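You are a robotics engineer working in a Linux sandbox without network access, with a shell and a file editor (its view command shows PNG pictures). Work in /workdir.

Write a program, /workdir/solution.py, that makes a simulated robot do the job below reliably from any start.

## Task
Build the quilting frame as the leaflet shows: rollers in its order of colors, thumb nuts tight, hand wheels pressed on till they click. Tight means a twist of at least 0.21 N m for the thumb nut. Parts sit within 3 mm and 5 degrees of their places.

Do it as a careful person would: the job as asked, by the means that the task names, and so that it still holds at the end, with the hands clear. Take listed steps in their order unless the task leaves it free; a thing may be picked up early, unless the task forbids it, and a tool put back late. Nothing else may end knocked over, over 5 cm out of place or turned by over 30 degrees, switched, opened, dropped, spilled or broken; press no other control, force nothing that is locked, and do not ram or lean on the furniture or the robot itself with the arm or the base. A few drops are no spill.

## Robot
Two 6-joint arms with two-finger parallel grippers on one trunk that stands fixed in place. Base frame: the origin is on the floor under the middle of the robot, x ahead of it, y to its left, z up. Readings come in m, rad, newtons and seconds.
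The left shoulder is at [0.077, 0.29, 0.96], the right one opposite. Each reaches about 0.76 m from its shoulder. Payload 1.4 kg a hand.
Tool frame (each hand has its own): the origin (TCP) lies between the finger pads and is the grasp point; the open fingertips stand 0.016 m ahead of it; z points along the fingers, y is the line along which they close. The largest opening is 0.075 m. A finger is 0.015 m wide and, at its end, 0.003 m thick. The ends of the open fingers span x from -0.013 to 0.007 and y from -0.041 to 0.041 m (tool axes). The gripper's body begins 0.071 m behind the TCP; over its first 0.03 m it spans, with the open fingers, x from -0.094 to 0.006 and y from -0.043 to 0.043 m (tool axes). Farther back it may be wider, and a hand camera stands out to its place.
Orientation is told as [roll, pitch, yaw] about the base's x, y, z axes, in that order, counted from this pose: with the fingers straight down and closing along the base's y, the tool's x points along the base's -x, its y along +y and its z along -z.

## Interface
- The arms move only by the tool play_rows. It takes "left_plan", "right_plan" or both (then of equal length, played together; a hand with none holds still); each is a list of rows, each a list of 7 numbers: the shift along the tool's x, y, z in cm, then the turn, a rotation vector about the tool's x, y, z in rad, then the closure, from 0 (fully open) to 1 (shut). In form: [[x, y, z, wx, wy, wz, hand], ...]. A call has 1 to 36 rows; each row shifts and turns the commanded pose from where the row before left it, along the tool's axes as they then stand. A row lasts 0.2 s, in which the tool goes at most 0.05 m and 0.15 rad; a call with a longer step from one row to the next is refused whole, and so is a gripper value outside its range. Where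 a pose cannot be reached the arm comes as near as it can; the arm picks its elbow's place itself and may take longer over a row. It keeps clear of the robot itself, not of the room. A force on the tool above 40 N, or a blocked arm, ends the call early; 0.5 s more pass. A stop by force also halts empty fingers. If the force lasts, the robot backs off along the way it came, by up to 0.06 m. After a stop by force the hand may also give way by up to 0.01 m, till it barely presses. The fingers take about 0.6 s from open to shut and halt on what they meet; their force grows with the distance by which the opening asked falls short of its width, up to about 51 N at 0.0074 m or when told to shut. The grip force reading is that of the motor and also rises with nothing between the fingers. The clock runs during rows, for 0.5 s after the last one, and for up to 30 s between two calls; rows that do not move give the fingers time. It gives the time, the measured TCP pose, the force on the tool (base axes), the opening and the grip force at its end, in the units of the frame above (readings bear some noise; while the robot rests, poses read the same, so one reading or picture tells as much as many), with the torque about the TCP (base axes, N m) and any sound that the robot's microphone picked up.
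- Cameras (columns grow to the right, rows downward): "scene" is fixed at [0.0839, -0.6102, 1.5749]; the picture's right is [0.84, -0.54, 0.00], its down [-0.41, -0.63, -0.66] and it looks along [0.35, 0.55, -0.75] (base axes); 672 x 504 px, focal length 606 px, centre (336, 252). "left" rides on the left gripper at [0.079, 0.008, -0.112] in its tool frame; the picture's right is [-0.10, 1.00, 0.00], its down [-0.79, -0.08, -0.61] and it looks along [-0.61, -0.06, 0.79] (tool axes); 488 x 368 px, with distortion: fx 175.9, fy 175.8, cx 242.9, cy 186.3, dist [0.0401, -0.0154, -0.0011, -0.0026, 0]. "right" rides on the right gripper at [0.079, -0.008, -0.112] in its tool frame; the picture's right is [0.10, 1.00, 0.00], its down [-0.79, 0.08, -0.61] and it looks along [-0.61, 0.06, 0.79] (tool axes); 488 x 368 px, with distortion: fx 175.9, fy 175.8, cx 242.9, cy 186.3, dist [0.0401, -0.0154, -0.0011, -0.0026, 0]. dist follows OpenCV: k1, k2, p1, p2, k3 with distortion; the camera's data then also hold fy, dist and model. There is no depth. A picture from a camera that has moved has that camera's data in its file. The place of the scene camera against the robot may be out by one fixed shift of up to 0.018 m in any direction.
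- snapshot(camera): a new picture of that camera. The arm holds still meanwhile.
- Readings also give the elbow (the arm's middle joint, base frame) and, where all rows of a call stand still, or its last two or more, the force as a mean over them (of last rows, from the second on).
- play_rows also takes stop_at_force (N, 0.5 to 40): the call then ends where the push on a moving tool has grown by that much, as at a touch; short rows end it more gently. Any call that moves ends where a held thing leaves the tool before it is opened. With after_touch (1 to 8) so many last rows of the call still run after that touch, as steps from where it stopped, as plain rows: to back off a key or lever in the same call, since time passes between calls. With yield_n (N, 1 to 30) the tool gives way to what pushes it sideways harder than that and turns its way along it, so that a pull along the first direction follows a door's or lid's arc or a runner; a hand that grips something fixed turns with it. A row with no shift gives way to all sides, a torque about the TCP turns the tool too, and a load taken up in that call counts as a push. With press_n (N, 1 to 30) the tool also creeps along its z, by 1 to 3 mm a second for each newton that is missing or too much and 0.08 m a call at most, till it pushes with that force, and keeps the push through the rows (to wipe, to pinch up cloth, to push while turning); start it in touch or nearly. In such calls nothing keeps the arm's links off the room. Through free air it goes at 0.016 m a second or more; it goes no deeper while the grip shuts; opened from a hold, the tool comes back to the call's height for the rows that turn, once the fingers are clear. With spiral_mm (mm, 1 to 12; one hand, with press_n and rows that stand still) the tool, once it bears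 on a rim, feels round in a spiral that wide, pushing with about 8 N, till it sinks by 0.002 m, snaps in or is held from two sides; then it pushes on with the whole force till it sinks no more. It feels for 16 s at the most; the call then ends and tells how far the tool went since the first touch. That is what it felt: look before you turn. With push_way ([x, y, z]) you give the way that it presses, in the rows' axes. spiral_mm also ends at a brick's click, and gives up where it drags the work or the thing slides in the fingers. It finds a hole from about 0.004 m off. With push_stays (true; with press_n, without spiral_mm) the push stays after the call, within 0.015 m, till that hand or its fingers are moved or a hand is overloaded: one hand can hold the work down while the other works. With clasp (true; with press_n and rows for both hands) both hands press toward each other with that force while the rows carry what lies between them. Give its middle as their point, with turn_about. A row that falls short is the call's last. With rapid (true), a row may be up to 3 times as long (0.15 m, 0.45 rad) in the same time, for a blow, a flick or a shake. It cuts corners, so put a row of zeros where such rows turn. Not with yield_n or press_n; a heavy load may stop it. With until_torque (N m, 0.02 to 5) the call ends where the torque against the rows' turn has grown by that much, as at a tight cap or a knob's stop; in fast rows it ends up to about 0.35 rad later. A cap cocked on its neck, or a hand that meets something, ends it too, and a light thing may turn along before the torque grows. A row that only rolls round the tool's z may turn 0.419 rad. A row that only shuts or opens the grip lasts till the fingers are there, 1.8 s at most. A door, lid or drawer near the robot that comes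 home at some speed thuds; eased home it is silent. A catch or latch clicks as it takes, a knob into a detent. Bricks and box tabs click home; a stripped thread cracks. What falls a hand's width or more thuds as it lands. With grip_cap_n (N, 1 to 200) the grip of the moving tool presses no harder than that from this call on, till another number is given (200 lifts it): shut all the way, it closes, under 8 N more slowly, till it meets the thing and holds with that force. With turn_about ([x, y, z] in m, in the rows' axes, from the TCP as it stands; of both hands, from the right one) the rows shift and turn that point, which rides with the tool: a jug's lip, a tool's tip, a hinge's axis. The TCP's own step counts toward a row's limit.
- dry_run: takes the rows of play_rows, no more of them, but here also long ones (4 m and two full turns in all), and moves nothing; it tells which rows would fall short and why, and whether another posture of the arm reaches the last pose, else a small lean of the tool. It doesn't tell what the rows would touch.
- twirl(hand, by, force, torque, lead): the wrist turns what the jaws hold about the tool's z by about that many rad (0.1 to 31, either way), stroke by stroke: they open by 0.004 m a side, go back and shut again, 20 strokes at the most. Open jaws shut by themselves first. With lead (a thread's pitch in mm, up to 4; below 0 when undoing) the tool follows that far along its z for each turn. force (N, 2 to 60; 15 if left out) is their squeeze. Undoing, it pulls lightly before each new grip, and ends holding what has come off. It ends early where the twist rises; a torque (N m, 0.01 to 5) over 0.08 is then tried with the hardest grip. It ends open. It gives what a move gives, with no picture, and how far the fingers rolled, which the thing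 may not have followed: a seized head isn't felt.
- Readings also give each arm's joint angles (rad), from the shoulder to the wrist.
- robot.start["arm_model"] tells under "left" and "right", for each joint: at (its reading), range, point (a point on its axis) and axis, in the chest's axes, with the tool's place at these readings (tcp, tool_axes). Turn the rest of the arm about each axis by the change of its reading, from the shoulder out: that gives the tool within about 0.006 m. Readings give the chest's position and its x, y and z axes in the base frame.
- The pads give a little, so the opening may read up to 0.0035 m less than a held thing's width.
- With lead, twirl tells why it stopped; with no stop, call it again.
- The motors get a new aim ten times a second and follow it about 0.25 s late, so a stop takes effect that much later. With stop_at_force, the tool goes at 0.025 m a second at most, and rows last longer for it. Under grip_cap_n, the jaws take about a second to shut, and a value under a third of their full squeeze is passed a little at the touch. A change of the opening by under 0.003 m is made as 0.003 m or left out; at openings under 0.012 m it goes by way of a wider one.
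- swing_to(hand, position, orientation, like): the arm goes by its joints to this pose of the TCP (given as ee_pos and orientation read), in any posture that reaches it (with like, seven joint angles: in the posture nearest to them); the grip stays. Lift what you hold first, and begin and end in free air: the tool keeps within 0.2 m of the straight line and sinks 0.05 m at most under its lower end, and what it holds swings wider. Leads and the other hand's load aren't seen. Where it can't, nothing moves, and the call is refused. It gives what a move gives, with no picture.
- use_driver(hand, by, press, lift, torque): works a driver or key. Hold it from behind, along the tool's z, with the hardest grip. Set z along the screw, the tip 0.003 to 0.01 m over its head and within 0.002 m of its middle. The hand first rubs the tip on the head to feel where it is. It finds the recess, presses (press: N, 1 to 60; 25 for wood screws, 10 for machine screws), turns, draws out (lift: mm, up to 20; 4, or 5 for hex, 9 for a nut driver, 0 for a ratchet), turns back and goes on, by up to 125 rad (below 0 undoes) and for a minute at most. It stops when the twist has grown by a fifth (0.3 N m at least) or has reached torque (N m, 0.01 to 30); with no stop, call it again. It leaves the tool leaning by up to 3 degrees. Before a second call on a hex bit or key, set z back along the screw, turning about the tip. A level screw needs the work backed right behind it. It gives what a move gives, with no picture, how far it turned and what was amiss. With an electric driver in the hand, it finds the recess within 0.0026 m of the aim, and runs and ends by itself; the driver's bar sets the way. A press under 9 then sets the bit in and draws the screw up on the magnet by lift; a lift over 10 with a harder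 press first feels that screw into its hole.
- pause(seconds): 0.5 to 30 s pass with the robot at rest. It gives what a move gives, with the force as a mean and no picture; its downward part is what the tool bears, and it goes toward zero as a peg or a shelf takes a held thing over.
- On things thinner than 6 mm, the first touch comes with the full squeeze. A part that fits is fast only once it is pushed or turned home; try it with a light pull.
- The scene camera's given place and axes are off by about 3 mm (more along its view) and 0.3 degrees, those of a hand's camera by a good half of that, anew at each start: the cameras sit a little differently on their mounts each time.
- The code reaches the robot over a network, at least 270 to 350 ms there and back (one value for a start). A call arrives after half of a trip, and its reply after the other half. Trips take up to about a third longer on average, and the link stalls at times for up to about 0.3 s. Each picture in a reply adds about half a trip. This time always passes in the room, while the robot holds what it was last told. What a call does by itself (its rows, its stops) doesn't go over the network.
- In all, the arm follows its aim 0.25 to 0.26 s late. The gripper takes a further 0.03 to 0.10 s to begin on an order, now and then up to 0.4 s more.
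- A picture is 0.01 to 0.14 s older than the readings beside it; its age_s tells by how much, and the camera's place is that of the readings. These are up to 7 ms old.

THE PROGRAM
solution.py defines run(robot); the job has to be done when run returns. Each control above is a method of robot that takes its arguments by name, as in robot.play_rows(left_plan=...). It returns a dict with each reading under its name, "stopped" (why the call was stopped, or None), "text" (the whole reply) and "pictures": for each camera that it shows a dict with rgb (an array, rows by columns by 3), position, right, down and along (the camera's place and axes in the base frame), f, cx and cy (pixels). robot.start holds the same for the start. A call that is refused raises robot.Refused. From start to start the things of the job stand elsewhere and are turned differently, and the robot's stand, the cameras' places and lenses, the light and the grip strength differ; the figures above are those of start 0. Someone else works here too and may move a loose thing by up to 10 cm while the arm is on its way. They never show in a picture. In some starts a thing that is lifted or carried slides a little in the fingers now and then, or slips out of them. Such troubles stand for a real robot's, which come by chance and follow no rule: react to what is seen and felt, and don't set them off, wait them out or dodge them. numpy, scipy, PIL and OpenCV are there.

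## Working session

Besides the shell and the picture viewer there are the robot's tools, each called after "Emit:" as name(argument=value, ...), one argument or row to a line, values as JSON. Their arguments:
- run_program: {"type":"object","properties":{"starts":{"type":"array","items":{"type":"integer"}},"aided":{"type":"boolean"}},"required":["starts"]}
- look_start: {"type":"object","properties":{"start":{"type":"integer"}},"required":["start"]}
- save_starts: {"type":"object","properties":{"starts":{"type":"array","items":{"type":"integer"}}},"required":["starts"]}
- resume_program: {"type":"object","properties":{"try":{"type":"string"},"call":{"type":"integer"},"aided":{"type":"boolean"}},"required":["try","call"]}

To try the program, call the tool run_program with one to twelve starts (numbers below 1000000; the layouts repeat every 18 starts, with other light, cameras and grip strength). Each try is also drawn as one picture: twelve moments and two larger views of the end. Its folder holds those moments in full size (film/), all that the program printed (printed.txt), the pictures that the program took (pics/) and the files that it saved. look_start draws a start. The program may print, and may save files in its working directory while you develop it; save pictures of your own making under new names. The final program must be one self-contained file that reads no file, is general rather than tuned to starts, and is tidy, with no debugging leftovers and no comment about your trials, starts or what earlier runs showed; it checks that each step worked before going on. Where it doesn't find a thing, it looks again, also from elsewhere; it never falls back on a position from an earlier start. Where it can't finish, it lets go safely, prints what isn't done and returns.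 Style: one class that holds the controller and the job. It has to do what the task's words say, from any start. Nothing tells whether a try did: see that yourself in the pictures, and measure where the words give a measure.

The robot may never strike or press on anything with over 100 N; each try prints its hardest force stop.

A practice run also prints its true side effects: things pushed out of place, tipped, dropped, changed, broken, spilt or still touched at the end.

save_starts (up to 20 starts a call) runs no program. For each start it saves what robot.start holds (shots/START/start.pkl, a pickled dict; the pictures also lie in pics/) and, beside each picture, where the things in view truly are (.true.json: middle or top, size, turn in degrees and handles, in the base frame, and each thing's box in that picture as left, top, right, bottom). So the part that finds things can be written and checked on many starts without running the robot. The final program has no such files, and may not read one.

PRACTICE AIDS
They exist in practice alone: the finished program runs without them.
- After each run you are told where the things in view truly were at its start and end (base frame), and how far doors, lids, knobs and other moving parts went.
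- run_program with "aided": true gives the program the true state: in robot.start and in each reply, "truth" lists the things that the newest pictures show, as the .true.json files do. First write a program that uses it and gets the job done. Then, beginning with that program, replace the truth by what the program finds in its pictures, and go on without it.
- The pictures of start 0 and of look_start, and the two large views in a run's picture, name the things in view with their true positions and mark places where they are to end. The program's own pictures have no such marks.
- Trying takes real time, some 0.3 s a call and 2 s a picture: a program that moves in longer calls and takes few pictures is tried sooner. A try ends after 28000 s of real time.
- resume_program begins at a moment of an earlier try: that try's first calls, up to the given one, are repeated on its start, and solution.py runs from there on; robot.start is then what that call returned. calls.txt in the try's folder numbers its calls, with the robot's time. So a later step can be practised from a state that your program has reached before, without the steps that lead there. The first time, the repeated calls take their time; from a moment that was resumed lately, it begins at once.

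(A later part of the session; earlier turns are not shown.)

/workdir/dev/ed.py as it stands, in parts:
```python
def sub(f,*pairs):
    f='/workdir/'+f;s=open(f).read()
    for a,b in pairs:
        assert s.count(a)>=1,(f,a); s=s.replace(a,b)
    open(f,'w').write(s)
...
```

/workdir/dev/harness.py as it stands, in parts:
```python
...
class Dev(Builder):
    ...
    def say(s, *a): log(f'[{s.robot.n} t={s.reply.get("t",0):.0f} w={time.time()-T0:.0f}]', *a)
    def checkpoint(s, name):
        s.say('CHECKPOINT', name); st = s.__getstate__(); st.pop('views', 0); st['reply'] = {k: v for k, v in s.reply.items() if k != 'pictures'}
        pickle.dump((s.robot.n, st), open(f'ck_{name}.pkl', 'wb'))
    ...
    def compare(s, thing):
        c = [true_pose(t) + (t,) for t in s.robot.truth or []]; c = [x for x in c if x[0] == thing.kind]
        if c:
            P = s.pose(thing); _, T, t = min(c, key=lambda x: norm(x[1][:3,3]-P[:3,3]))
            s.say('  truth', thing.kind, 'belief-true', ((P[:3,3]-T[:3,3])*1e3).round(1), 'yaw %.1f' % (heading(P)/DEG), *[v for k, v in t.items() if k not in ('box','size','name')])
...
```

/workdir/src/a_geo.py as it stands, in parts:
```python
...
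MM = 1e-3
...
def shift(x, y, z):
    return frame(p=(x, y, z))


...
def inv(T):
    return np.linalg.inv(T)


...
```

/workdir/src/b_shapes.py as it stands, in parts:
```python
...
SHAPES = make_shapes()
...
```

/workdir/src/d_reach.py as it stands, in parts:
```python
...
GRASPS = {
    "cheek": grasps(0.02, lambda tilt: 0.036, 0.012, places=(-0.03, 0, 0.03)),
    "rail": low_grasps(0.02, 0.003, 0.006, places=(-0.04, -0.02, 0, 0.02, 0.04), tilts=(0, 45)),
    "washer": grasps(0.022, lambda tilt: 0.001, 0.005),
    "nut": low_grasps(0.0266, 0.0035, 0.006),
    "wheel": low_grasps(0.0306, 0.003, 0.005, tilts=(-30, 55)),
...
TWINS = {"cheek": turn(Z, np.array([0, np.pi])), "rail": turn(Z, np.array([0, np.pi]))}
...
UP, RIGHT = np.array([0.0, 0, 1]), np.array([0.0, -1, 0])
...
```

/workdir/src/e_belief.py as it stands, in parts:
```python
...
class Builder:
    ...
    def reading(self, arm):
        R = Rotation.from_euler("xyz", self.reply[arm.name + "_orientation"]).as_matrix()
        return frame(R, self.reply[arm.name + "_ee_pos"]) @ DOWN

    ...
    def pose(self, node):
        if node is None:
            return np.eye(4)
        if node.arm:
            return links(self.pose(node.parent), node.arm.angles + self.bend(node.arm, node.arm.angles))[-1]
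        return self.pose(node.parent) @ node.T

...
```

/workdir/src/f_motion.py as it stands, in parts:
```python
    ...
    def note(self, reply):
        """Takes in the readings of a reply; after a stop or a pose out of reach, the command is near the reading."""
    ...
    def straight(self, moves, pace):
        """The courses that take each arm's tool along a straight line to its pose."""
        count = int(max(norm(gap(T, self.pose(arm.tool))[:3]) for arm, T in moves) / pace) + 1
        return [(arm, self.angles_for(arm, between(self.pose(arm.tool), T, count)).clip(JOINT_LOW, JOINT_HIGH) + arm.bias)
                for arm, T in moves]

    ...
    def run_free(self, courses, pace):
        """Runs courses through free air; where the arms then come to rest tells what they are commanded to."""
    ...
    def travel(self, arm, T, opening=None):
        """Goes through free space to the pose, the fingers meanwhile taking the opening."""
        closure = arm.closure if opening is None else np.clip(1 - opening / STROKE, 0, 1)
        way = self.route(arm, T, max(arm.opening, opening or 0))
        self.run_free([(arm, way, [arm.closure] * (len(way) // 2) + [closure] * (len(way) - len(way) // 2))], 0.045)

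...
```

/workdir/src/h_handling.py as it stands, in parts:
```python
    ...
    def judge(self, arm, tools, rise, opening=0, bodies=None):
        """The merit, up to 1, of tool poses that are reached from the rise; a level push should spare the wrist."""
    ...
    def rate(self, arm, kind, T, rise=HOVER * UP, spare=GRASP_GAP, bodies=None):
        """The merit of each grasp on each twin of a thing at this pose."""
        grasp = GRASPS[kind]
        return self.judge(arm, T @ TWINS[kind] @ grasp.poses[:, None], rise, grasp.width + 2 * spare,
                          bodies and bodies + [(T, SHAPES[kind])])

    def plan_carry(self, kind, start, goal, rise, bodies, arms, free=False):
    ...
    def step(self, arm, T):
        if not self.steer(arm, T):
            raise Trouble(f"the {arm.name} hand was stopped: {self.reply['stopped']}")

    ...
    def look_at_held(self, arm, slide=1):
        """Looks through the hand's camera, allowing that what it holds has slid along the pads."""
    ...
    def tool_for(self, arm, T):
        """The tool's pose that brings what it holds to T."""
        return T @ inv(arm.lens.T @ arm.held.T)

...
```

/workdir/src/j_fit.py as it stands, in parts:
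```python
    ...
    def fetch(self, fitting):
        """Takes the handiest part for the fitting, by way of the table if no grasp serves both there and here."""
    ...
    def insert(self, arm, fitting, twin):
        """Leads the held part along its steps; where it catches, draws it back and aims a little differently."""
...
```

```bash
cd /workdir && cat src/j_fit.py dev/harness.py dev/mk.sh dev/f.sh dev/lg.sh dev/tr.py dev/off.py dev/ed.py dev/ov.py
```

```text
    # ------------------------------------------------------------ fitting parts

    def fetch(self, fitting):
        """Takes the handiest part for the fitting, by way of the table if no grasp serves both there and here."""
        for _ in range(3):
            base, things = self.pose(self.base), self.loose(fitting.kind)
            things = [thing for thing in things if thing.parent is self.base] or things
            goal, rise = base @ fitting.goal, base[:3, :3] @ fitting.rise
            if not things:
                raise Trouble(f"no {fitting.kind} is to be found")
            plans = [self.plan_carry(t.kind, self.pose(t), goal, rise, self.obstacles([t]), self.arms.values())
                     for t in things]
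            plan, thing = max(zip(plans, things), key=lambda pair: pair[0].merit)
            if plan.merit < 0.3:
                place, merit = self.plan_stopover(thing, goal, rise)
                if merit > max(plan.merit, 0.15):
                    plan = self.plan_carry(thing.kind, self.pose(thing), place, HOVER * UP, self.obstacles([thing]),
                                           self.arms.values())
                    self.take(thing, plan)
                    self.set_down(plan.arm, place @ plan.goal)
                    continue
            if plan.merit > 0.15:
                self.take(thing, plan)
                return plan
        raise Trouble(f"the {fitting.kind} lies where no hand can take it")

    def out_of_seat(self, thing, fitting, pose):
        """How far the farther end of a part stands back from this pose on its way in."""
        ends = np.outer((-1, 1), (SIZES[thing.kind] * 0.8 * (SIZES[thing.kind] > 0.05), 0, 0))
        actual = inv(self.pose(self.base)) @ self.pose(thing)
        return np.max((apply(actual, ends) - apply(pose, ends)) @ fitting.way)

    def check_frame(self, view):
        """Makes sure that the picture shows the frame where it is believed to be."""
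        for sigma in (spread(8, 3), None):
            parts = [part for part in self.frame_parts() if not part.lost]
            if sum((part.match - 0.3) * part.shown for part in parts) > -6:
                return
            if sigma is not None:
                self.loosen(self.base, sigma * RESTING)
                self.study(view)
        self.base.lost = True
        raise Trouble("the frame is no longer in its place")

    def insert(self, arm, fitting, twin):
        """Leads the held part along its steps; where it catches, draws it back and aims a little differently."""
        thing, miss = arm.held, np.eye(4)

        def target(pose):
            return self.tool_for(arm, self.pose(self.base) @ miss @ pose @ twin)

        self.travel(arm, target(fitting.approach[0]))
        for _ in range(5):
            self.check_frame(self.look_at_held(arm, 1.5))
            arm.way_out = self.pose(self.base)[:3, :3] @ fitting.way * (fitting.entry + 0.035)
            for pose in fitting.approach[1:]:
                self.step(arm, target(pose))
            self.look_at_held(arm, 0.3)
            for i, pose in enumerate(fitting.steps):
                self.step(arm, target(pose))
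                if i in (4, len(fitting.steps) - 1):
                    self.look_at_held(arm, 0.5)
                if self.out_of_seat(thing, fitting, pose @ twin) > 0.0055:
                    break
            else:
                return
            print(f"The {thing.kind} catches on its way in.")
            self.glide(arm, target(fitting.approach[0]), pace=0.008, still=2)
            miss = shift(*np.cross(fitting.way, self.rng.normal(0, 1.2 * MM, 3)))
        raise Trouble(f"the {thing.kind} does not go in")

    def put(self, fitting):
        """Fetches a part, puts it in its place and checks that it sits there."""
        plan = self.fetch(fitting)
        arm, thing = plan.arm, plan.arm.held
        if fitting.kind == "wheel":
            self.press_wheel(arm, fitting, plan.goal)
        else:
            self.insert(arm, fitting, plan.goal)
        rest = (fitting.goal if fitting.kind == "nut" else fitting.seat) @ plan.goal
        self.release(arm, self.base, self.pose(self.base) @ rest)
        thing.seat, thing.left, fitting.thing = fitting.seat, THREAD, thing
        arm.way_out = 0.05 * unit(arm.way_out)
        self.withdraw([arm])
        self.confirm(arm, fitting, rest)

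    def confirm(self, arm, fitting, rest):
        """Makes sure that the part sits where it was let go, by a second look from elsewhere if the first leaves doubt."""
        thing = fitting.thing
        for attempt in range(3):
            self.attach(thing, self.base, spread(1.5, 1.5), self.pose(self.base) @ rest)
            self.study(self.view_of(self.pose(thing)[:3, 3], distance=0.22) if attempt else self.snap(arm))
            out = self.out_of_seat(thing, fitting, rest)
            self.seated = out, thing.match, thing.shown  # DEV
            if thing.match > 0.22 and out < 0.003:
                self.attach(thing, self.base, spread(0.6, 0.3) * RESTING, self.pose(self.base) @ rest)
                return
        thing.seat, thing.lost, fitting.thing = None, thing.match <= 0.22, None
        raise Trouble(f"the {thing.kind} does not sit in its place")

    # ------------------------------------------------------------ thumb nuts

    def plan_strokes(self, nut):
        """The arm and grasp that turn the nut farthest in one stroke, and the angles at which that begins and ends."""
        plans = []
        for arm in self.arms.values():
            merits = self.rate(arm, "nut", self.pose(self.base) @ nut.seat, LOW_HOVER * UP, GRASP_GAP, self.obstacles([nut]))
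            for merit, grasp, cost in zip(merits, GRASPS["nut"].poses, GRASPS["nut"].cost):
                length, first = longest_run(merit > 0.3)
                plans.append(Bag(arm=arm, grasp=grasp, merit=min(length, 20) * (1 - 1.2 * cost), end=first * 10 * DEG,
                                 begin=(first + length - 1) * 10 * DEG))
        plan = max(plans, key=lambda plan: plan.merit)
        if plan.begin - plan.end < 25 * DEG:
            raise Trouble("no hand has room to turn a nut")
        plan.start = turn(Z, plan.begin - heading(nut.T))
        return plan

    def tighten(self, nut):
        """Runs the nut down its thread stroke by stroke, till it twice withstands well over the twist that is asked."""
        plan = self.plan_strokes(nut)
        arm, stalls, nut.left = plan.arm, 0, max(nut.left, 0)
        self.park(self.other(arm))
        self.reach_for(nut, plan, LOW_HOVER)
        base = self.pose(self.base)

        def swing(first, last, sunk, **options):
            angles = np.linspace(first, last, int(abs(last - first) / 0.13) + 2)[1:]
            tools = base @ shift(*nut.T[:3, 3] - sunk * UP) @ turn(Z, angles) @ plan.grasp
            return self.play([(arm, self.angles_for(arm, tools))], still=1, **options)

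        while stalls < 2:
            self.set_jaws([(arm, 0)])
            if not self.grips(arm, nut) or nut.left < -THREAD:
                self.loosen(self.base, spread(3, 1) * RESTING)
                raise Trouble("a nut does not follow the fingers")
            ahead = nut.left - (plan.begin - plan.end) / (2 * np.pi) * PITCH
            swing(plan.begin, plan.end, MM, pace=0.04 if ahead > 0.4 * PITCH else 0.01, until_torque=1.7 * TIGHT)
            stalled = "torque" in (self.reply["stopped"] or "")
            turned = (plan.begin - heading(inv(base) @ self.pose(arm.tool) @ inv(plan.grasp)) + 0.5) % (2 * np.pi) - 0.5
            nut.left -= turned / (2 * np.pi) * PITCH
            nut.T[2, 3] = nut.seat[2, 3] + max(nut.left, 0)
            stalls = stalls + 1 if stalled and turned < 0.7 else int(stalled)
            self.say("  stroke turned %.2f left %.2f" % (turned, nut.left * 1e3), stalled, self.reply[arm.name + "_wrist_torque"])  # DEV
            self.set_jaws([(arm, GRASPS["nut"].width + 2 * GRASP_GAP)])
            if stalls < 2:
                swing(plan.begin - turned, plan.begin, 0)
        self.withdraw([arm])
        self.loosen(self.base, spread(2, 0.7) * RESTING)
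        self.check_frame(self.look(arm))
        if nut.left > 2 * PITCH:
            raise Trouble("a nut stops before it is down")

    # ------------------------------------------------------------ hand wheels

    def back_frame(self, arm, x):
        """Sets the shut fingers against the left side of the frame, across from a wheel; gives where they touch."""
        face = shift(x, STUD_Y + 0.01, CHEEK_TOP + RAIL_HEIGHT / 2) @ turn(X, -90 * DEG)
        poses = (face @ TWINS["wheel"] @ BACKING.poses[:, None]).reshape(-1, 4, 4)
        base = self.pose(self.base)
        merit = self.judge(arm, base @ shift(0, 0.008, 0) @ poses, base[:3, :3] @ RIGHT * -0.03, 0, self.obstacles())
        if merit.max() < 0.15:
            return None
        pose = poses[merit.argmax()]
        self.travel(arm, base @ shift(0, 0.03, 0) @ pose, 0)
        arm.way_out = base[:3, :3] @ RIGHT * -0.03
        for out in (0.012, 0.003):
            self.check_frame(self.look(arm))
            self.step(arm, self.pose(self.base) @ shift(0, out, 0) @ pose)
        return pose

    def press_wheel(self, arm, fitting, twin):
        """Presses the held wheel on, harder and harder, while the other hand pushes back as hard."""
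        helper, wheel = self.other(arm), arm.held
        backing = self.back_frame(helper, fitting.seat[0, 3])
        self.insert(arm, fitting, twin)
        self.heard = ""
        for force in (6, 12, 17, 22, 26, 30, 33, 36):
            base = self.pose(self.base)
            push = -force * base[:3, :3] @ fitting.way
            goal = self.tool_for(arm, base @ fitting.seat @ twin)
            courses = [(arm, [self.angles_for(arm, goal) + self.strain(arm, self.pose(wheel)[:3, 3], push)])]
            if backing is not None:
                tip = apply(self.pose(helper.tool), (0, 0, FINGERTIP))
                courses.append((helper, [self.angles_for(helper, base @ backing) + self.strain(helper, tip, -push)]))
            going = self.play(courses, pace=0.003, still=2)
            self.say("press", force, "out %.1f" % (1e3 * self.out_of_seat(wheel, fitting, fitting.seat @ twin)), self.reply["right_ft_force"], self.reply["left_ft_force"], (gap(self.pose(arm.tool), goal) * U).round(1), backing is not None and (gap(self.pose(helper.tool), base @ backing) * U).round(1))  # DEV
            clicked = "snap" in self.heard or "click" in self.heard
            if clicked or not going or norm(gap(self.pose(arm.tool), goal)[:3]) > 0.015:
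                break
        self.relax([arm, helper])
        self.loosen(self.base, spread(2, 0.7) * RESTING)
        self.withdraw([helper])
        self.look_at_held(arm)
        if not clicked:
            raise Trouble("the wheel does not click")

    # ------------------------------------------------------------ the whole job

    def lose(self, arm):
        """Takes note that what the hand held has fallen."""
        self.attach(arm.held, None, SLACK)
        arm.held.lost, arm.held = True, None

    def free_hands(self):
        """Gets both hands out of the work and empty; what they still hold goes back on the table."""
        for arm in self.arms.values():
            if arm.held and not self.grips(arm, arm.held):
                self.lose(arm)
            if not arm.held and arm.closure == 1 and arm.opening > 0.005:
                self.relax([arm])
                self.set_jaws([(arm, arm.opening + 2 * RELEASE_GAP)])
            self.withdraw([arm])
        for arm in self.arms.values():
            if arm.held:
                self.park(self.other(arm))
                self.put_aside(arm)

    def put_aside(self, arm):
        thing, bodies = arm.held, self.obstacles()
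        poses = np.concatenate([T @ TWINS[thing.kind] for T in self.free_places(thing)])
        merit = self.judge(arm, self.tool_for(arm, poses), HOVER * UP, arm.opening + 2 * RELEASE_GAP, bodies)
        self.set_down(arm, poses[np.argmax(merit - 0.3 * norm(poses[:, :3, 3] - self.pose(thing)[:3, 3]))])

    def find_again(self, thing):
        """Looks for a lost thing, first round the place where it was last and then all over the table."""
        views, last = [], self.pose(thing)[:3, 3]
        for wide in (last[2] < TABLE - 0.01, True, True):
            if wide:
                fresh = self.sweep(self.rng.uniform(-0.5, 0.5, 6))
            else:
                fresh = [self.view_of(np.r_[last[:2], TABLE], yaw) for yaw in (-0.5, 0.5)]
                for arm in self.arms.values():
                    self.park(arm)
                fresh.append(self.snap())
            views += [self.study(view) for view in fresh]
            self.find([thing], views, RESTS[thing.kind])
            if thing.lost:
                self.search_for(thing.kind, views)
            if not thing.lost:
                return

    def recover(self):
        self.free_hands()
        for thing in self.things:
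            if thing.lost and thing.kind in PARTS:
                self.find_again(thing)

    def persist(self, action, *arguments, tries=7):
        """Does a step; after a mishap it puts things in order and tries again."""
        for attempt in range(tries):
            try:
                if attempt:
                    self.recover()
                return action(*arguments)
            except Trouble as trouble:
                print(f"Mishap: {trouble}.")
                if attempt == tries - 1:
                    raise

    def arrange(self, stage):
        """Slides the frame to where the stage is easy; the last stage is done at its first place if may be."""
        self.slide_frame(self.best_stand(stage, self.home if stage is self.stages[-1] else self.pose(self.base)))

    def install(self, fitting):
        if fitting.thing is None:
            self.put(fitting)
        if fitting.kind == "nut":
            self.tighten(fitting.thing)
        fitting.done = True

    def clear_hands(self):
        self.free_hands()
        for arm in self.arms.values():
            self.park(arm)

    def assemble(self):
        if not self.stages:
            self.survey()
        for stage in self.stages:
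            if stage is not self.stages[0] and not any(fitting.done for fitting in stage):
                self.persist(self.arrange, stage)
            for fitting in stage:
                if not fitting.done:
                    self.persist(self.install, fitting)

    def build(self):
        """Does the job, leaves the hands clear whatever comes of it, and tells what is not done."""
        for part in (self.assemble, self.clear_hands):
            try:
                if part == self.assemble or self.table:
                    part()
            except (Trouble, self.robot.Refused) as trouble:
                print(f"Giving up: {trouble}.")
        missing = [fitting.kind for stage in self.stages for fitting in stage if not fitting.done]
        if self.stages and not missing:
            print("The quilting frame is built.")
        else:
            print(f"Not done: {', '.join(missing) or 'all of the frame'}.")

# ================= dev harness
import pickle, time, json, os
np.set_printoptions(precision=3, suppress=True, linewidth=200, legacy="1.25")
U = np.array([1e3]*3+[180/np.pi]*3)
LOG = open('log.txt', 'w')
def log(*a): print(*a, file=LOG, flush=True)
KIND = {'frame base':'base','side cheek':'cheek','cap rail':'rail','washer':'washer','hand wheel':'wheel','thumb nut':'nut'}
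def true_pose(t):
    k = KIND.get(t['name'], t['name'].split()[0]); c = t['centre']
    T = shift(c[0], c[1], t['foot_top_z'][0]) @ turn(Z, (t['yaw']+90)*DEG)
    if k in COLORS: T = shift(*c) @ turn(Z, (t['yaw']+90)*DEG) @ shift(.0065, 0, 0)
    return k, T
class Proxy:
    def __init__(s, r, n=0): s.r = r; s.n = n; s.start = r.start; s.Refused = r.Refused; s.truth = r.start.get('truth'); s.rec = []
    def __getattr__(s, name):
        f = getattr(s.r, name)
        def call(**kw):
            s.n += 1; r = f(**kw)
            if r.get('truth'): s.truth = r['truth']
            s.rec.append((s.n, name, kw, {k: v for k, v in r.items() if k != 'pictures'}))
            extra = {k: v for k, v in r.items() if 'sound' in k or 'heard' in k}
            if r.get('stopped') or extra: log('   !!', s.n, name, r.get('stopped'), extra)
            return r
        return call
class Dev(Builder):
    save_views = True
    def __getstate__(s): return {k: v for k, v in vars(s).items() if k not in ('robot',)}
    def say(s, *a): log(f'[{s.robot.n} t={s.reply.get("t",0):.0f} w={time.time()-T0:.0f}]', *a)
    def checkpoint(s, name):
        s.say('CHECKPOINT', name); st = s.__getstate__(); st.pop('views', 0); st['reply'] = {k: v for k, v in s.reply.items() if k != 'pictures'}
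        pickle.dump((s.robot.n, st), open(f'ck_{name}.pkl', 'wb'))
    def note(s, r):
        super().note(r)
        if s.robot.rec: s.robot.rec[-1][3]['plant'] = {n: (posture(a.foot, a.command), a.angles, levers(a.foot, a.angles, s.reading(a)[:3,3], np.array(r[n+'_ft_force']), np.array(r[n+'_wrist_torque']))) for n, a in s.arms.items()}
    def find_again(s, t):
        s.checkpoint('lost%d' % s.robot.n); super().find_again(t); s.say('FIND', t.kind, 'lost' if t.lost else (t.T[:3,3], t.T[2,:3]), ['%.2f/%.2f' % (o.match, o.merit) for o in s.offers[:4]]); s.compare(t)
    def slide_frame(s, T):
        s.say('SLIDE', (T[:2,3], round(heading(T)/DEG)), sorted([round(m, 2) for m, _ in getattr(s, 'options', [])])[-1:]); super().slide_frame(T); s.compare(s.base)
    def set_down(s, arm, T): s.say('SETDOWN', T[:3,3]); super().set_down(arm, T)
    def plan_strokes(s, nut):
        p = super().plan_strokes(nut); s.say('STROKES', p.arm.name, 'span %.0f tilt %.0f' % ((p.begin-p.end)/DEG, np.arccos(-p.grasp[2,2])/DEG)); return p
    def install(s, f):
        super().install(f); s.checkpoint('k%d' % sum(g.done for st in s.stages for g in st))
    def survey(s):
        super().survey(); s.say('lost', [t.kind for t in s.things if t.lost]); s.checkpoint('survey')
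    def put(s, f):
        s.say('PUT', f.kind, f.seat[:3,3]); super().put(f); s.say('SEATED', f.kind, 'out %.1f match %.2f shown %.0f' % (s.seated[0]*1e3, *s.seated[1:])); s.compare(f.thing)
    def snap(s, arm=None):
        v = super().snap(arm); v.n = s.robot.n; v.truth = s.robot.truth; return v
    def absorb(s, view, camera, *a):
        A = s.pose(camera); held = [(a.held, a.held.T) for a in s.arms.values() if a.held]
        super().absorb(view, camera, *a)
        s.say('look', view.n, view.arm.name if view.arm else 'scene', 'jump', gap(view.T, A)*U, ' '.join('%s%.0f/%.0f' % (t.kind[:2], t.match*10, t.shown) for t in s.things if not t.lost and t.shown > 3),
              *['held moved %s' % (gap(t.T, T)*U) for t, T in held])
        if s.save_views:
            k = 2; im = cv2.resize(view.rgb[..., ::-1].astype(np.uint8), None, fx=k, fy=k, interpolation=cv2.INTER_CUBIC)
            for e, r in view.edges:
                for p, x in zip((e.pixels+.5)*k-.5, np.abs(r)):
                    if abs(p).max() < 5000: cv2.circle(im, tuple(np.rint(p*8).astype(int)), 6, (0,255,0) if x < .5 else (0,255,255) if x < 1 else (0,0,255), -1, cv2.LINE_AA, 3)
            cv2.imwrite(f'o{view.n:04d}.jpg', im[::-1, ::-1] if view.arm else im, [1, 88])
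    def steer(s, arm, T, **o):
        r = super().steer(arm, T, **o)
        s.say('  steer', arm.name[0], 'err', (gap(s.pose(arm.tool), T)*U).round(1), 'F', s.reply[arm.name+'_ft_force'], 'z %.1f' % ((s.pose(arm.tool)[2,3]-TABLE)*1e3))
        return r
    def take(s, thing, plan):
        s.say('TAKE', thing.kind, s.pose(thing)[:3,3], plan.arm.name, 'merit %.2f' % plan.merit, plan.grasp[:3,3]*1e3, 'tilt %.0f' % (np.arccos(-plan.grasp[2,2])/DEG))
        super().take(thing, plan); s.compare(thing)
    def release(s, arm, *a):
        t = arm.held; s.compare(t); super().release(arm, *a)
    def set_jaws(s, openings, **o):
        super().set_jaws(openings, **o)
        s.say('  jaws', [(a.name[0], round(w, 4), a.opening, s.reply[a.name+'_gripper_force']) for a, w in openings])
    def compare(s, thing):
        c = [true_pose(t) + (t,) for t in s.robot.truth or []]; c = [x for x in c if x[0] == thing.kind]
        if c:
            P = s.pose(thing); _, T, t = min(c, key=lambda x: norm(x[1][:3,3]-P[:3,3]))
            s.say('  truth', thing.kind, 'belief-true', ((P[:3,3]-T[:3,3])*1e3).round(1), 'yaw %.1f' % (heading(P)/DEG), *[v for k, v in t.items() if k not in ('box','size','name')])
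T0 = time.time()
_print = print
def print(*a, **k):
    if 'file' in k: return _print(*a, **k)
    log('PRINT', *a); _print(*a)
def begin(robot, ck=None):
    if ck:
        n, st = pickle.load(open(ck, 'rb')); b = Dev.__new__(Dev); vars(b).update(st); b.robot = Proxy(robot, n)
        for a in b.arms.values(): vars(a).setdefault('trips', 5); vars(a).setdefault('way_out', None); vars(b).setdefault('heard', '')
        vars(b.table).setdefault('backdrop', [box((b.table.near, b.table.near + 0.5), both(1), (-0.03, 0), 'table'), b.table.fence[-1]]); b.stages = list(b.stages)
        return b
    return Dev(Proxy(robot))
def run(robot):
    import traceback
    b = begin(robot, CK)
    try: script(b)
    except Exception: log(traceback.format_exc()); print(traceback.format_exc()[-500:])
    finally: pickle.dump(b.robot.rec, open('rec.pkl', 'wb'))
#!/bin/bash
# mk.sh script.py [checkpoint]  -> solution.py (dev build)
cd /workdir; cat src/[a-y]_*.py dev/harness.py $1 > solution.py
if [ -n "$2" ]; then echo "CK='/workdir/$2'" >> solution.py; python3 - <<P
import pickle,numpy
print('call',pickle.load(open('/workdir/$2','rb'))[0])
P
else echo "CK=None" >> solution.py; fi; python3 -m py_compile solution.py
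#!/bin/bash
# f.sh RUN pattern after [nth] [width]: compact log from the nth match of pattern on
n=$(grep -nE "$2" /workdir/runs/$1/log.txt | sed -n ${4:-1}p | cut -d: -f1); b=${6:-0}
sed -n "$((n-b)),$((n+$3))p" /workdir/runs/$1/log.txt | sed -E 's/ jump \[[^]]*\].*(held moved)/ \1/; s/ t=[0-9]+ w=[0-9]+//; s/ +/ /g' | cut -c1-${5:-150}
#!/bin/bash
# lg.sh RUN [from] [count]: compact log
sed -E 's/ jump \[[^]]*\].*(held moved)/ \1/; s/ t=[0-9]+ w=[0-9]+//; s/ +/ /g' /workdir/runs/$1/log.txt | grep -v 'jump' | awk -v a=${2:-0} '{n=$1; gsub(/[^0-9]/,"",n); if ($1=="!!") n=$2; if (n=="" || n+0>=a) print}' | cut -c1-${4:-210} | head -${3:-100}
import sys,pickle
# tr.py RUN name n...
rec=pickle.load(open(f'/workdir/runs/{sys.argv[1]}/rec.pkl','rb'))
for n,name,kw,r in rec:
    if str(n) in sys.argv[3:]:
        for t in r.get('truth') or []:
            if any(s in t['name'] for s in sys.argv[2].split(',')): print(n,{k:v for k,v in t.items() if k not in('box',)})
import os,sys,glob
os.chdir('/workdir/v')
src=''.join(open(f).read() for f in sorted(glob.glob('/workdir/src/[a-y]_*.py')))+open('/workdir/dev/harness.py').read()
exec(compile(src,'all','exec'))
os.chdir('/workdir')
def load(ck):
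    n,st=pickle.load(open(ck,'rb'));b=Dev.__new__(Dev);vars(b).update(st);b.robot=Bag(n=n,truth=None);return b
def sub(f,*pairs):
    f='/workdir/'+f;s=open(f).read()
    for a,b in pairs:
        assert s.count(a)>=1,(f,a); s=s.replace(a,b)
    open(f,'w').write(s)
def cut(f,a,b,new):
    f='/workdir/'+f;s=open(f).read();i=s.index(a);j=s.index(b,i) if b else len(s)
    open(f,'w').write(s[:i]+new+s[j:])
import sys,cv2,glob,os,numpy as np
# ov.py DIR cols x0 y0 w h scale n... : crops of overlays ('p' prefix: raw picture); n may be RUN:n
d=sys.argv[1];cols,x,y,w,h=map(int,sys.argv[2:7]);s=float(sys.argv[7]);ims=[]
if os.path.exists('v/a.png'): os.remove('v/a.png')
for n in sys.argv[8:]:
    if ':' in n: d,n=n.split(':')
    if n[0]=='p': im=cv2.imread(f'runs/{d}/r{int(n[1:]):04d}.png');im=cv2.resize(im,None,fx=2,fy=2,interpolation=cv2.INTER_CUBIC)
    else: im=cv2.imread(f'runs/{d}/o{int(n):04d}.jpg')
    im=cv2.resize(im[y:y+h,x:x+w],(int(w*s),int(h*s)),interpolation=cv2.INTER_CUBIC);cv2.putText(im,n,(4,16),0,.55,(0,255,255),1);ims.append(im)
while len(ims)%cols: ims.append(ims[0]*0)
cv2.imwrite('v/a.png',np.vstack([np.hstack(ims[i:i+cols]) for i in range(0,len(ims),cols)]))
```

```bash
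cd /workdir && cp -r src src_ctx6 && ls runs | tail -8 && ls runs/024_start14 | grep -v '^o' | tr '\n' ' ' && grep -E "PUT|SEATED|PRINT|CHECK|SLIDE|STROKES" runs/024_start14/log.txt | cut -c1-150 | head -70
```

```text
023_start5
023_start6
024_start0
024_start10
024_start12
024_start13
024_start14
024_start8
calls.txt ck_k1.pkl ck_k2.pkl ck_k3.pkl ck_k4.pkl ck_k5.pkl ck_k6.pkl ck_k7.pkl ck_k8.pkl ck_k9.pkl ck_lost433.pkl ck_lost468.pkl ck_lost503.pkl ck_survey.pkl film film.png log.txt pics printed.txt rec.pkl solution.py [16 t=38 w=86] CHECKPOINT survey
[16 t=38 w=86] PUT cheek [0.    0.1   0.018]
[67 t=176 w=177] SEATED cheek out -0.0 match 0.46 shown 152
[67 t=176 w=177] CHECKPOINT k1
[67 t=176 w=177] PUT cheek [ 0.    -0.1    0.018]
[99 t=245 w=227] SEATED cheek out 0.4 match 0.61 shown 142
[99 t=245 w=227] CHECKPOINT k2
[99 t=245 w=229] SLIDE (array([ 0.527, -0.035]), -25) [0.73]
[121 t=292 w=270] PUT orange [-0.058  0.     0.067]
[151 t=350 w=317] SEATED orange out 0.2 match 0.93 shown 109
[151 t=350 w=317] CHECKPOINT k3
[151 t=350 w=317] PUT white [0.    0.    0.067]
[180 t=408 w=369] SEATED white out 0.9 match 0.75 shown 106
[180 t=408 w=369] CHECKPOINT k4
[180 t=408 w=369] PUT blue [0.058 0.    0.067]
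[209 t=464 w=419] SEATED blue out 0.2 match 0.95 shown 93
[209 t=464 w=419] CHECKPOINT k5
[209 t=464 w=422] SLIDE (array([ 0.497, -0.034]), -10) [0.55]
[231 t=512 w=479] PUT rail [0.    0.1   0.073]
[262 t=575 w=534] SEATED rail out 0.2 match 0.63 shown 94
[262 t=575 w=534] CHECKPOINT k6
[262 t=575 w=534] PUT rail [ 0.    -0.1    0.073]
[292 t=631 w=579] SEATED rail out 0.4 match 0.62 shown 107
[292 t=631 w=579] CHECKPOINT k7
[292 t=631 w=579] PUT washer [0.093 0.1   0.087]
[319 t=684 w=631] SEATED washer out 0.6 match 0.57 shown 17
[319 t=684 w=631] CHECKPOINT k8
[319 t=684 w=631] PUT washer [ 0.093 -0.1    0.087]
[345 t=733 w=683] SEATED washer out 0.8 match 0.57 shown 23
[345 t=733 w=683] CHECKPOINT k9
[345 t=733 w=683] PUT washer [-0.093  0.1    0.087]
PRINT The washer catches on its way in.
PRINT The washer catches on its way in.
PRINT The washer catches on its way in.
PRINT The washer catches on its way in.
PRINT The washer catches on its way in.
PRINT Mishap: the washer does not go in.
[420 t=866 w=883] PUT washer [-0.093  0.1    0.087]
PRINT Mishap: the fingers shut to 0.0072 m on the washer.
[431 t=894 w=905] PUT washer [-0.093  0.1    0.087]
PRINT Mishap: the washer is no longer in its place.
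[433 t=897 w=907] CHECKPOINT lost433
[468 t=986 w=963] PUT washer [-0.093  0.1    0.087]
PRINT Mishap: the washer lies where no hand can take it.
[468 t=986 w=971] CHECKPOINT lost468
[503 t=1087 w=1029] PUT washer [-0.093  0.1    0.087]
PRINT Mishap: the washer lies where no hand can take it.
[503 t=1087 w=1037] CHECKPOINT lost503
[538 t=1190 w=1097] PUT washer [-0.093  0.1    0.087]
PRINT Mishap: the washer lies where no hand can take it.
[538 t=1190 w=1105] PUT washer [-0.093  0.1    0.087]
PRINT Mishap: the washer lies where no hand can take it.
PRINT Giving up: the washer lies where no hand can take it.
PRINT Not done: washer, washer, nut, nut, nut, nut, wheel, wheel, wheel.
```

```bash
cd /workdir && cat shots/0/*/*scene*.true.json 2>/dev/null | head -c 3000; ls shots/0 shots/0/pics
```

```text
{"time_s": 0.0, "things": [{"name": "frame base", "centre": [0.548, -0.017, 0.792], "size": [0.25, 0.225, 0.105], "yaw": -86.0, "tilt": 0, "foot_top_z": [0.74, 0.845], "box": [288, 154, 467, 318]}, {"name": "side cheek", "centre": [0.537, -0.19, 0.767], "size": [0.02, 0.216, 0.055], "yaw": -87.0, "tilt": 0, "foot_top_z": [0.74, 0.795], "box": [375, 261, 484, 348]}, {"name": "cap rail", "centre": [0.533, -0.309, 0.747], "size": [0.02, 0.216, 0.014], "yaw": -87.0, "tilt": 0, "foot_top_z": [0.74, 0.754], "box": [418, 324, 526, 406]}, {"name": "side cheek", "centre": [0.545, -0.259, 0.767], "size": [0.02, 0.216, 0.055], "yaw": -86.0, "tilt": 0, "foot_top_z": [0.74, 0.795], "box": [404, 285, 516, 379]}, {"name": "cap rail", "centre": [0.507, -0.365, 0.747], "size": [0.02, 0.216, 0.014], "yaw": -95.0, "tilt": 0, "foot_top_z": [0.74, 0.754], "box": [421, 363, 546, 437]}, {"name": "orange roller", "centre": [0.551, 0.154, 0.76], "size": [0.025, 0.025, 0.238], "yaw": -89.0, "tilt":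 90, "foot_top_z": [0.745, 0.775], "box": [275, 161, 378, 210]}, {"name": "white roller", "centre": [0.551, 0.258, 0.76], "size": [0.025, 0.025, 0.238], "yaw": -89.0, "tilt": 90, "foot_top_z": [0.745, 0.775], "box": [292, 135, 350, 166]}, {"name": "blue roller", "centre": [0.551, 0.206, 0.76], "size": [0.025, 0.025, 0.238], "yaw": -89.0, "tilt": 90, "foot_top_z": [0.745, 0.775], "box": [296, 148, 363, 184]}, {"name": "washer", "centre": [0.492, 0.433, 0.756], "size": [0.022, 0.022, 0.002], "yaw": -6.0, "tilt": 0, "foot_top_z": [0.755, 0.757]}, {"name": "washer", "centre": [0.546, 0.427, 0.756], "size": [0.022, 0.022, 0.002], "yaw": -6.0, "tilt": 0, "foot_top_z": [0.755, 0.757]}, {"name": "washer", "centre": [0.6, 0.421, 0.756], "size": [0.022, 0.022, 0.002], "yaw": -6.0, "tilt": 0, "foot_top_z": [0.755, 0.757]}, {"name": "washer", "centre": [0.653, 0.415, 0.756], "size": [0.022, 0.022, 0.002], "yaw": -6.0, "tilt": 0, "foot_top_z": [0.755, 0.757], "box": [300, 102, 310, 108]}, {"name": "hand wheel", "centre": [0.418, 0.333, 0.749], "size": [0.032, 0.032, 0.018], "yaw": 0.0, "tilt": 0, "foot_top_z": [0.74, 0.758]}, {"name": "hand wheel", "centre": [0.572, 0.337, 0.749], "size": [0.032, 0.032, 0.018], "yaw": 7.0, "tilt": 0, "foot_top_z": [0.74, 0.758], "box": [284, 130, 299, 144]}, {"name": "hand wheel", "centre": [0.691, 0.352, 0.749], "size": [0.032, 0.032, 0.018], "yaw": 23.0, "tilt": 0, "foot_top_z": [0.74, 0.758], "box": [326, 109, 340, 122]}, {"name": "thumb nut", "centre": [0.481, -0.429, 0.748], "size": [0.028, 0.028, 0.017], "yaw": -30.0, "tilt": 0, "foot_top_z": [0.74, 0.757], "box": [492, 430, 513, 451]}]}shots/0:
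pics
start.pkl

shots/0/pics:
000_left.json
000_left.png
000_left.true.json
000_right.json
000_right.png
000_right.true.json
000_scene.json
000_scene.png
000_scene.true.json
```

View /workdir/runs/024_start14/film.png

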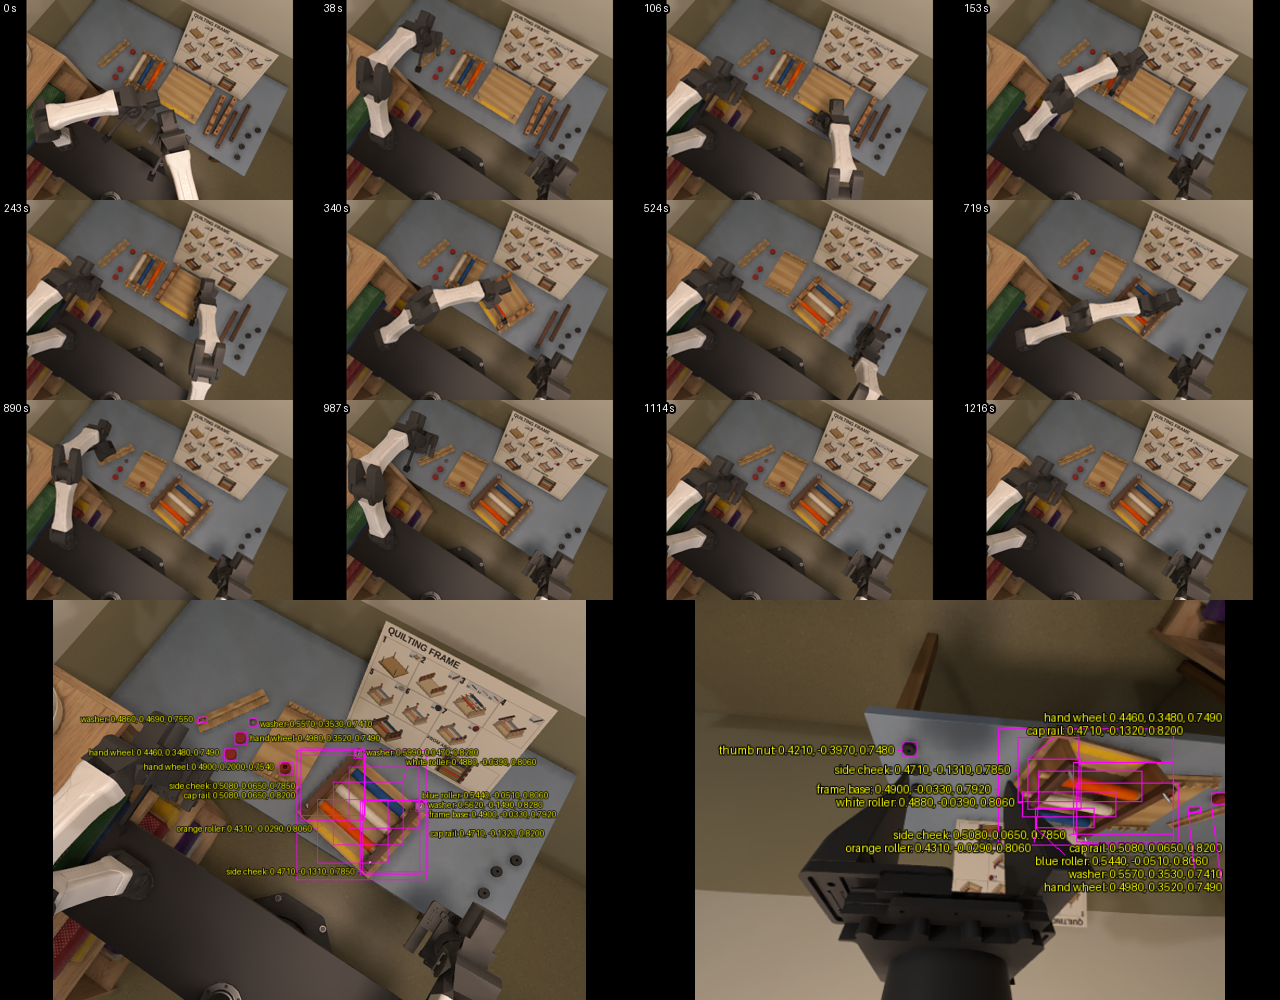

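```bash
cd /workdir && dev/f.sh 024_start14 'PUT washer' 62 1 190
```

```text
[292] PUT washer [0.093 0.1 0.087]
[292] TAKE washer [0.595 0.434 0.755] left merit 0.82 [-6.309 0. 10.011] tilt 35
[295] look 295 left jump [-0.122 -0.725 0.225 0.029 -0.088 -0.025] cr7/179 st7/89 wh5/38 wa8/42 wa5/18 wa8/27
[297] steer l err [ 0.9 -0.7 0.8 -0.1 -0.6 -0. ] F [0.3, -0.2, 1.7] z 39.0
[298] look 298 left jump [ 0.101 -0.4 0.658 0.015 -0.005 0.045] cr7/153 st5/126 wh6/43 wh6/22 wa6/43 wa5/9 wa9/14 wa6/24
[299] steer l err [ 0. -0.9 0.8 -0.2 -0.3 -0. ] F [-0.2, -1.4, 2.0] z 32.4
[300] steer l err [ 0.2 -0.1 0.9 -0.2 -0.3 0. ] F [-0.4, -1.8, 2.1] z 25.9
[301] jaws [('l', 0, 0.0192, 60.3)]
[303] look 303 left held moved [ 0.301 -0.134 -0.005 -0.161 0.027 0.056]
[303] truth washer belief-true [10.1 0.4 0.4] yaw 9.2 [0.584, 0.434, 0.82] -13.0 1 [0.819, 0.821]
[305] look 305 left held moved [ 0.131 -0.016 0.082 0.263 -0.005 0.035]
[306] steer l err [-1.4 -0.5 -0.4 -0.1 0.3 -0.2] F [1.1, 0.3, 1.8] z 127.2
[307] steer l err [-1. -0.7 0.8 -0.2 0.2 -0.2] F [-0.7, 1.2, 1.5] z 124.4
[308] look 308 left held moved [0.047 0.012 0.033 0.026 0.029 0.1 ]
[309] steer l err [-0.9 -0.1 -0.5 0. 0.3 -0.2] F [-4.6, 1.7, 0.5] z 120.1
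[310] steer l err [-0.9 0.2 -1.1 -0. 0.2 -0.2] F [3.3, -0.7, 0.7] z 116.5
[311] steer l err [ 0.1 -0.1 0.3 -0.2 -0.2 -0.1] F [1.7, -0.7, 2.2] z 114.8
[312] steer l err [ 0.3 -0.2 1.5 -0.3 -0.3 -0.1] F [2.0, -0.6, 1.4] z 113.1
[313] steer l err [ 0.6 -0.3 1.9 -0.2 -0.2 -0.1] F [-4.5, 2.3, 0.4] z 110.5
[314] look 314 left held moved [ 0.042 -0.048 0.019 0.045 0.001 0.01 ]
[315] steer l err [ 0.5 0. 0.8 -0.1 -0.1 -0.2] F [-1.1, 0.0, 1.1] z 106.4
[316] look 316 left held moved [0.034 0.037 0.05 0.029 0.005 0.023]
[316] truth washer belief-true [11.9 1. 0.2] yaw -30.5 [0.599, 0.047, 0.837] -53.0 1 [0.836, 0.838]
[317] jaws [('l', 0.032, 0.0322, 0.0)]
[319] look 319 left jump [-0.504 0.811 -1.099 0.038 0.02 0.107] ba4/44 bl9/140 ch6/58 ch5/52 ra7/74 ra7/68 cr6/43 wh7/91 nu7/20 nu8/8 nu4/17 wa6/17
[319] SEATED washer out 0.6 match 0.57 shown 17
[319] truth washer belief-true [11. 1. -0.] yaw -30.3 [0.599, 0.047, 0.828] -53.0 0 [0.827, 0.829]
[319] CHECKPOINT k8
[319] PUT washer [ 0.093 -0.1 0.087]
[319] TAKE washer [0.648 0.422 0.755] left merit 0.69 [-8.426 0. 8.071] tilt 50
[321] look 321 left jump [-0.248 0.556 -0.629 0.066 0.067 0.138] cr7/137 st6/71 wh6/49 wa6/28
[323] steer l err [-0.7 -0.5 -0. 0. -0.1 -0.3] F [-2.2, -0.7, 3.2] z 36.6
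[324] look 324 left jump [ 0.035 -1.278 1.349 -0.027 -0.077 -0.022] cr7/120 st5/133 wh5/47 wa6/59 wa7/21
[325] steer l err [-0.7 -0.1 0.1 -0. -0. -0.1] F [-4.5, -1.5, 2.6] z 29.9
[326] steer l err [-0.3 0. -0.7 -0. -0. -0.1] F [-5.4, -1.0, 2.5] z 22.4
[327] jaws [('l', 0, 0.0192, 60.0)]
[329] look 329 left held moved [ 0.028 -0.142 -0.008 -0.059 0.002 -0.065]
[329] truth washer belief-true [10.7 0. 1. ] yaw 9.3 [0.637, 0.422, 0.821] -13.0 0 [0.82, 0.822]
[331] look 331 left held moved [ 0.041 0.057 0.024 0.112 -0.012 -0.07 ]
[332] steer l err [-1.6 -0.5 -1.6 0.2 0.5 -0.3] F [-7.8, 7.2, 0.0] z 122.8
[333] steer l err [-1.1 0.9 -1. 0.4 0.3 0. ] F [-1.9, 1.8, -0.7] z 119.4
[334] look 334 left held moved [ 0.069 0.025 0.032 0.075 -0.011 -0.124]
[335] steer l err [-0.6 0.3 1.9 0.1 0.2 0.1] F [1.5, -0.9, 0.9] z 119.2
[336] steer l err [-0.1 -0.2 0.9 -0.1 0.1 0.1] F [-1.8, 3.0, 1.0] z 115.2
[337] steer l err [-0.5 0.2 -0.9 -0.1 0.1 0.1] F [2.0, -0.9, 1.6] z 110.5
[338] steer l err [ 0. -0.3 0.7 -0.1 0.1 0.1] F [-6.6, 7.3, -0.2] z 109.0
[339] steer l err [-0.4 -0. -1.3 -0.2 0.1 0.2] F [-5.8, 5.4, 0.5] z 104.0
[340] look 340 left held moved [ 0.052 0.008 0.018 -0.107 0.005 -0.077]
[341] steer l err [ 0.2 -0.1 1.8 -0.4 -0. 0.2] F [-5.4, 5.2, 2.4] z 104.2
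[342] look 342 left held moved [ 0.041 0.015 0.018 -0.193 0.013 -0.048]
[342] truth washer belief-true [12.7 -0.8 0.6] yaw -30.1 [0.562, -0.148, 0.838] -53.0 0 [0.837, 0.839]
[343] jaws [('l', 0.032, 0.0322, 0.1)]
[345] look 345 left jump [-0.765 0.204 -0.901 0.166 0.066 0.018] ba4/11 bl8/53 ch4/16 ra7/57 nu8/30 nu8/39 nu6/22 wa6/23
[345] SEATED washer out 0.8 match 0.57 shown 23
[345] truth washer belief-true [12.2 0.4 -0.2] yaw -30.3 [0.562, -0.149, 0.828] -53.0 0 [0.827, 0.829]
[345] CHECKPOINT k9
[345] PUT washer [-0.093 0.1 0.087]
[345] TAKE washer [0.542 0.447 0.755] left merit 0.99 [-2.847 0. 11.625] tilt 15
[347] look 347 left jump [-0.555 0.89 -0.323 0.116 0.017 0.267] cr7/137 st7/136 wh8/42 wh7/45 wa8/29 wa8/42
[349] steer l err [ 2. 0.4 1.7 0.1 -0.3 -0.1] F [-0.7, 0.7, 2.0] z 40.0
[350] look 350 left jump [ 0.323 0.073 0.964 -0.045 -0.048 0.048] cr6/110 st5/143 wh7/46 wh5/47 wa8/28 wa7/41
[351] steer l err [-0.3 -1.4 -0.1 -0.2 -0.3 0.2] F [-0.2, 0.0, 0.3] z 32.4
[352] steer l err [ 0.8 -0.1 0.5 -0.2 -0.2 0.3] F [-5.7, -1.3, 1.3] z 27.1
```

```bash
cd /workdir && python3 - <<'E'
import sys; sys.path.insert(0,'dev')
from ed import *
sub('src/h_handling.py',('''        grasp = GRASPS[kind]
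        return self.judge(arm, T @ TWINS[kind] @ grasp.poses[:, None], rise, grasp.width + 2 * spare,
                          bodies and bodies + [(T, SHAPES[kind])])
''','''        tools, width = T @ TWINS[kind] @ GRASPS[kind].poses[:, None], GRASPS[kind].width
        merit = self.judge(arm, tools, rise, width + 2 * spare, bodies and bodies + [(T, SHAPES[kind])])
        if bodies and kind == "washer":
            merit = np.minimum(merit, self.judge(arm, tools, rise, width, bodies))
        return merit
'''))
E
cat > dev/x10.py <<'E'
def script(b):
    f = [f for f in b.stages[2] if f.kind == 'washer'][2]
    plan = b.fetch(f); arm = plan.arm; twin = plan.goal; thing = arm.held
    b.checkpoint('held')
    first = True
    for miss in [(3, 0), (0, 3), (-3, 0), (0, -3), (3, 3), (0, 0)]:
        def target(out, m=miss): return b.tool_for(arm, b.pose(b.base) @ shift(m[0]*MM, m[1]*MM, out*MM) @ f.seat @ twin)
        if first: b.travel(arm, target(38)); first = False
        b.look_at_held(arm, 1)
        for out in (30, 25, 21): b.step(arm, target(out))
        b.look_at_held(arm, .3)
        b.say('MISS', miss, (inv(b.pose(b.base) @ f.seat) @ b.pose(thing))[:3, 3]*1e3)
        way = b.reading(arm)[:3, :3].T @ -UP
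        r = b.robot.play_rows(**{arm.name+'_plan': [[0]*6+[1]]*5}, press_n=4, spiral_mm=6, push_way=way.tolist())
        b.note(r); b.say('SPIRAL', r['text'][:1500]); arm.command = b.reading(arm)
        b.say('AT', (inv(b.pose(b.base) @ f.seat) @ b.pose(thing))[:3, 3]*1e3)
        b.look_at_held(arm, 1); b.compare(thing)
        b.say('AT', (inv(b.pose(b.base) @ f.seat) @ b.pose(thing))[:3, 3]*1e3); b.compare(b.base)
        b.run_free(b.straight([(arm, target(38, (0, 0)))], 0.008), 0.01)
E
dev/mk.sh dev/x10.py runs/024_start14/ck_k9.pkl
```

```text
call 345
```

Emit:
resume_program(
  try="024_start14",
  call=345,
  aided=true,
)

```text
start 14: the program ran to its end; ended at 910 s after 59 calls; force stops 0; side effects: qf washer0 is still touched; picture: runs/025_start14/film.png
truly, at the start (base frame, m): frame base middle [0.56, -0.015, 0.792], turned -90.0 degrees; side cheek middle [0.539, -0.2, 0.767], turned -85.0 degrees; cap rail middle [0.515, -0.29, 0.747], turned -89.0 degrees; side cheek middle [0.56, -0.246, 0.767], turned -90.0 degrees; cap rail middle [0.581, -0.333, 0.747], turned -89.0 degrees; orange roller middle [0.552, 0.169, 0.76], turned -86.0 degrees; white roller middle [0.545, 0.273, 0.76], turned -86.0 degrees; blue roller middle [0.548, 0.221, 0.76], turned -86.0 degrees; washer middle [0.48, 0.458, 0.756], turned -13.0 degrees; washer middle [0.532, 0.446, 0.756], turned -13.0 degrees; washer middle [0.585, 0.433, 0.756], turned -13.0 degrees; washer middle [0.637, 0.421, 0.756], turned -13.0 degrees; hand wheel middle [0.446, 0.348, 0.749], turned 7.0 degrees; hand wheel middle [0.498, 0.352, 0.749], turned -6.0 degrees; hand wheel middle [0.62, 0.352, 0.749], turned 25.0 degrees; thumb nut middle [0.421, -0.397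, 0.748], turned -10.0 degrees
truly, at the end (base frame, m): frame base middle [0.489, -0.033, 0.792], turned -101.0 degrees; side cheek middle [0.507, 0.065, 0.785], turned 80.0 degrees; cap rail middle [0.508, 0.065, 0.82], turned -101.0 degrees; side cheek middle [0.471, -0.131, 0.785], turned -100.0 degrees; cap rail middle [0.471, -0.132, 0.82], turned -101.0 degrees; orange roller middle [0.431, -0.029, 0.806], turned -10.0 degrees; white roller middle [0.488, -0.039, 0.806], turned -11.0 degrees; blue roller middle [0.544, -0.051, 0.806], turned -11.0 degrees; washer middle [0.416, 0.081, 0.862], turned -9.0 degrees; washer middle [0.532, 0.446, 0.756], turned -13.0 degrees; washer middle [0.599, 0.047, 0.828], turned -53.0 degrees; washer middle [0.562, -0.149, 0.828], turned -53.0 degrees; hand wheel middle [0.446, 0.348, 0.749], turned 7.0 degrees; hand wheel middle [0.498, 0.352, 0.749], turned -6.0 degrees; hand wheel middle [0.62, 0.352, 0.749], turned 25.0 degrees; thumb nut middle [0.421, -0.397, 0.748], turned -10.0 degrees
```

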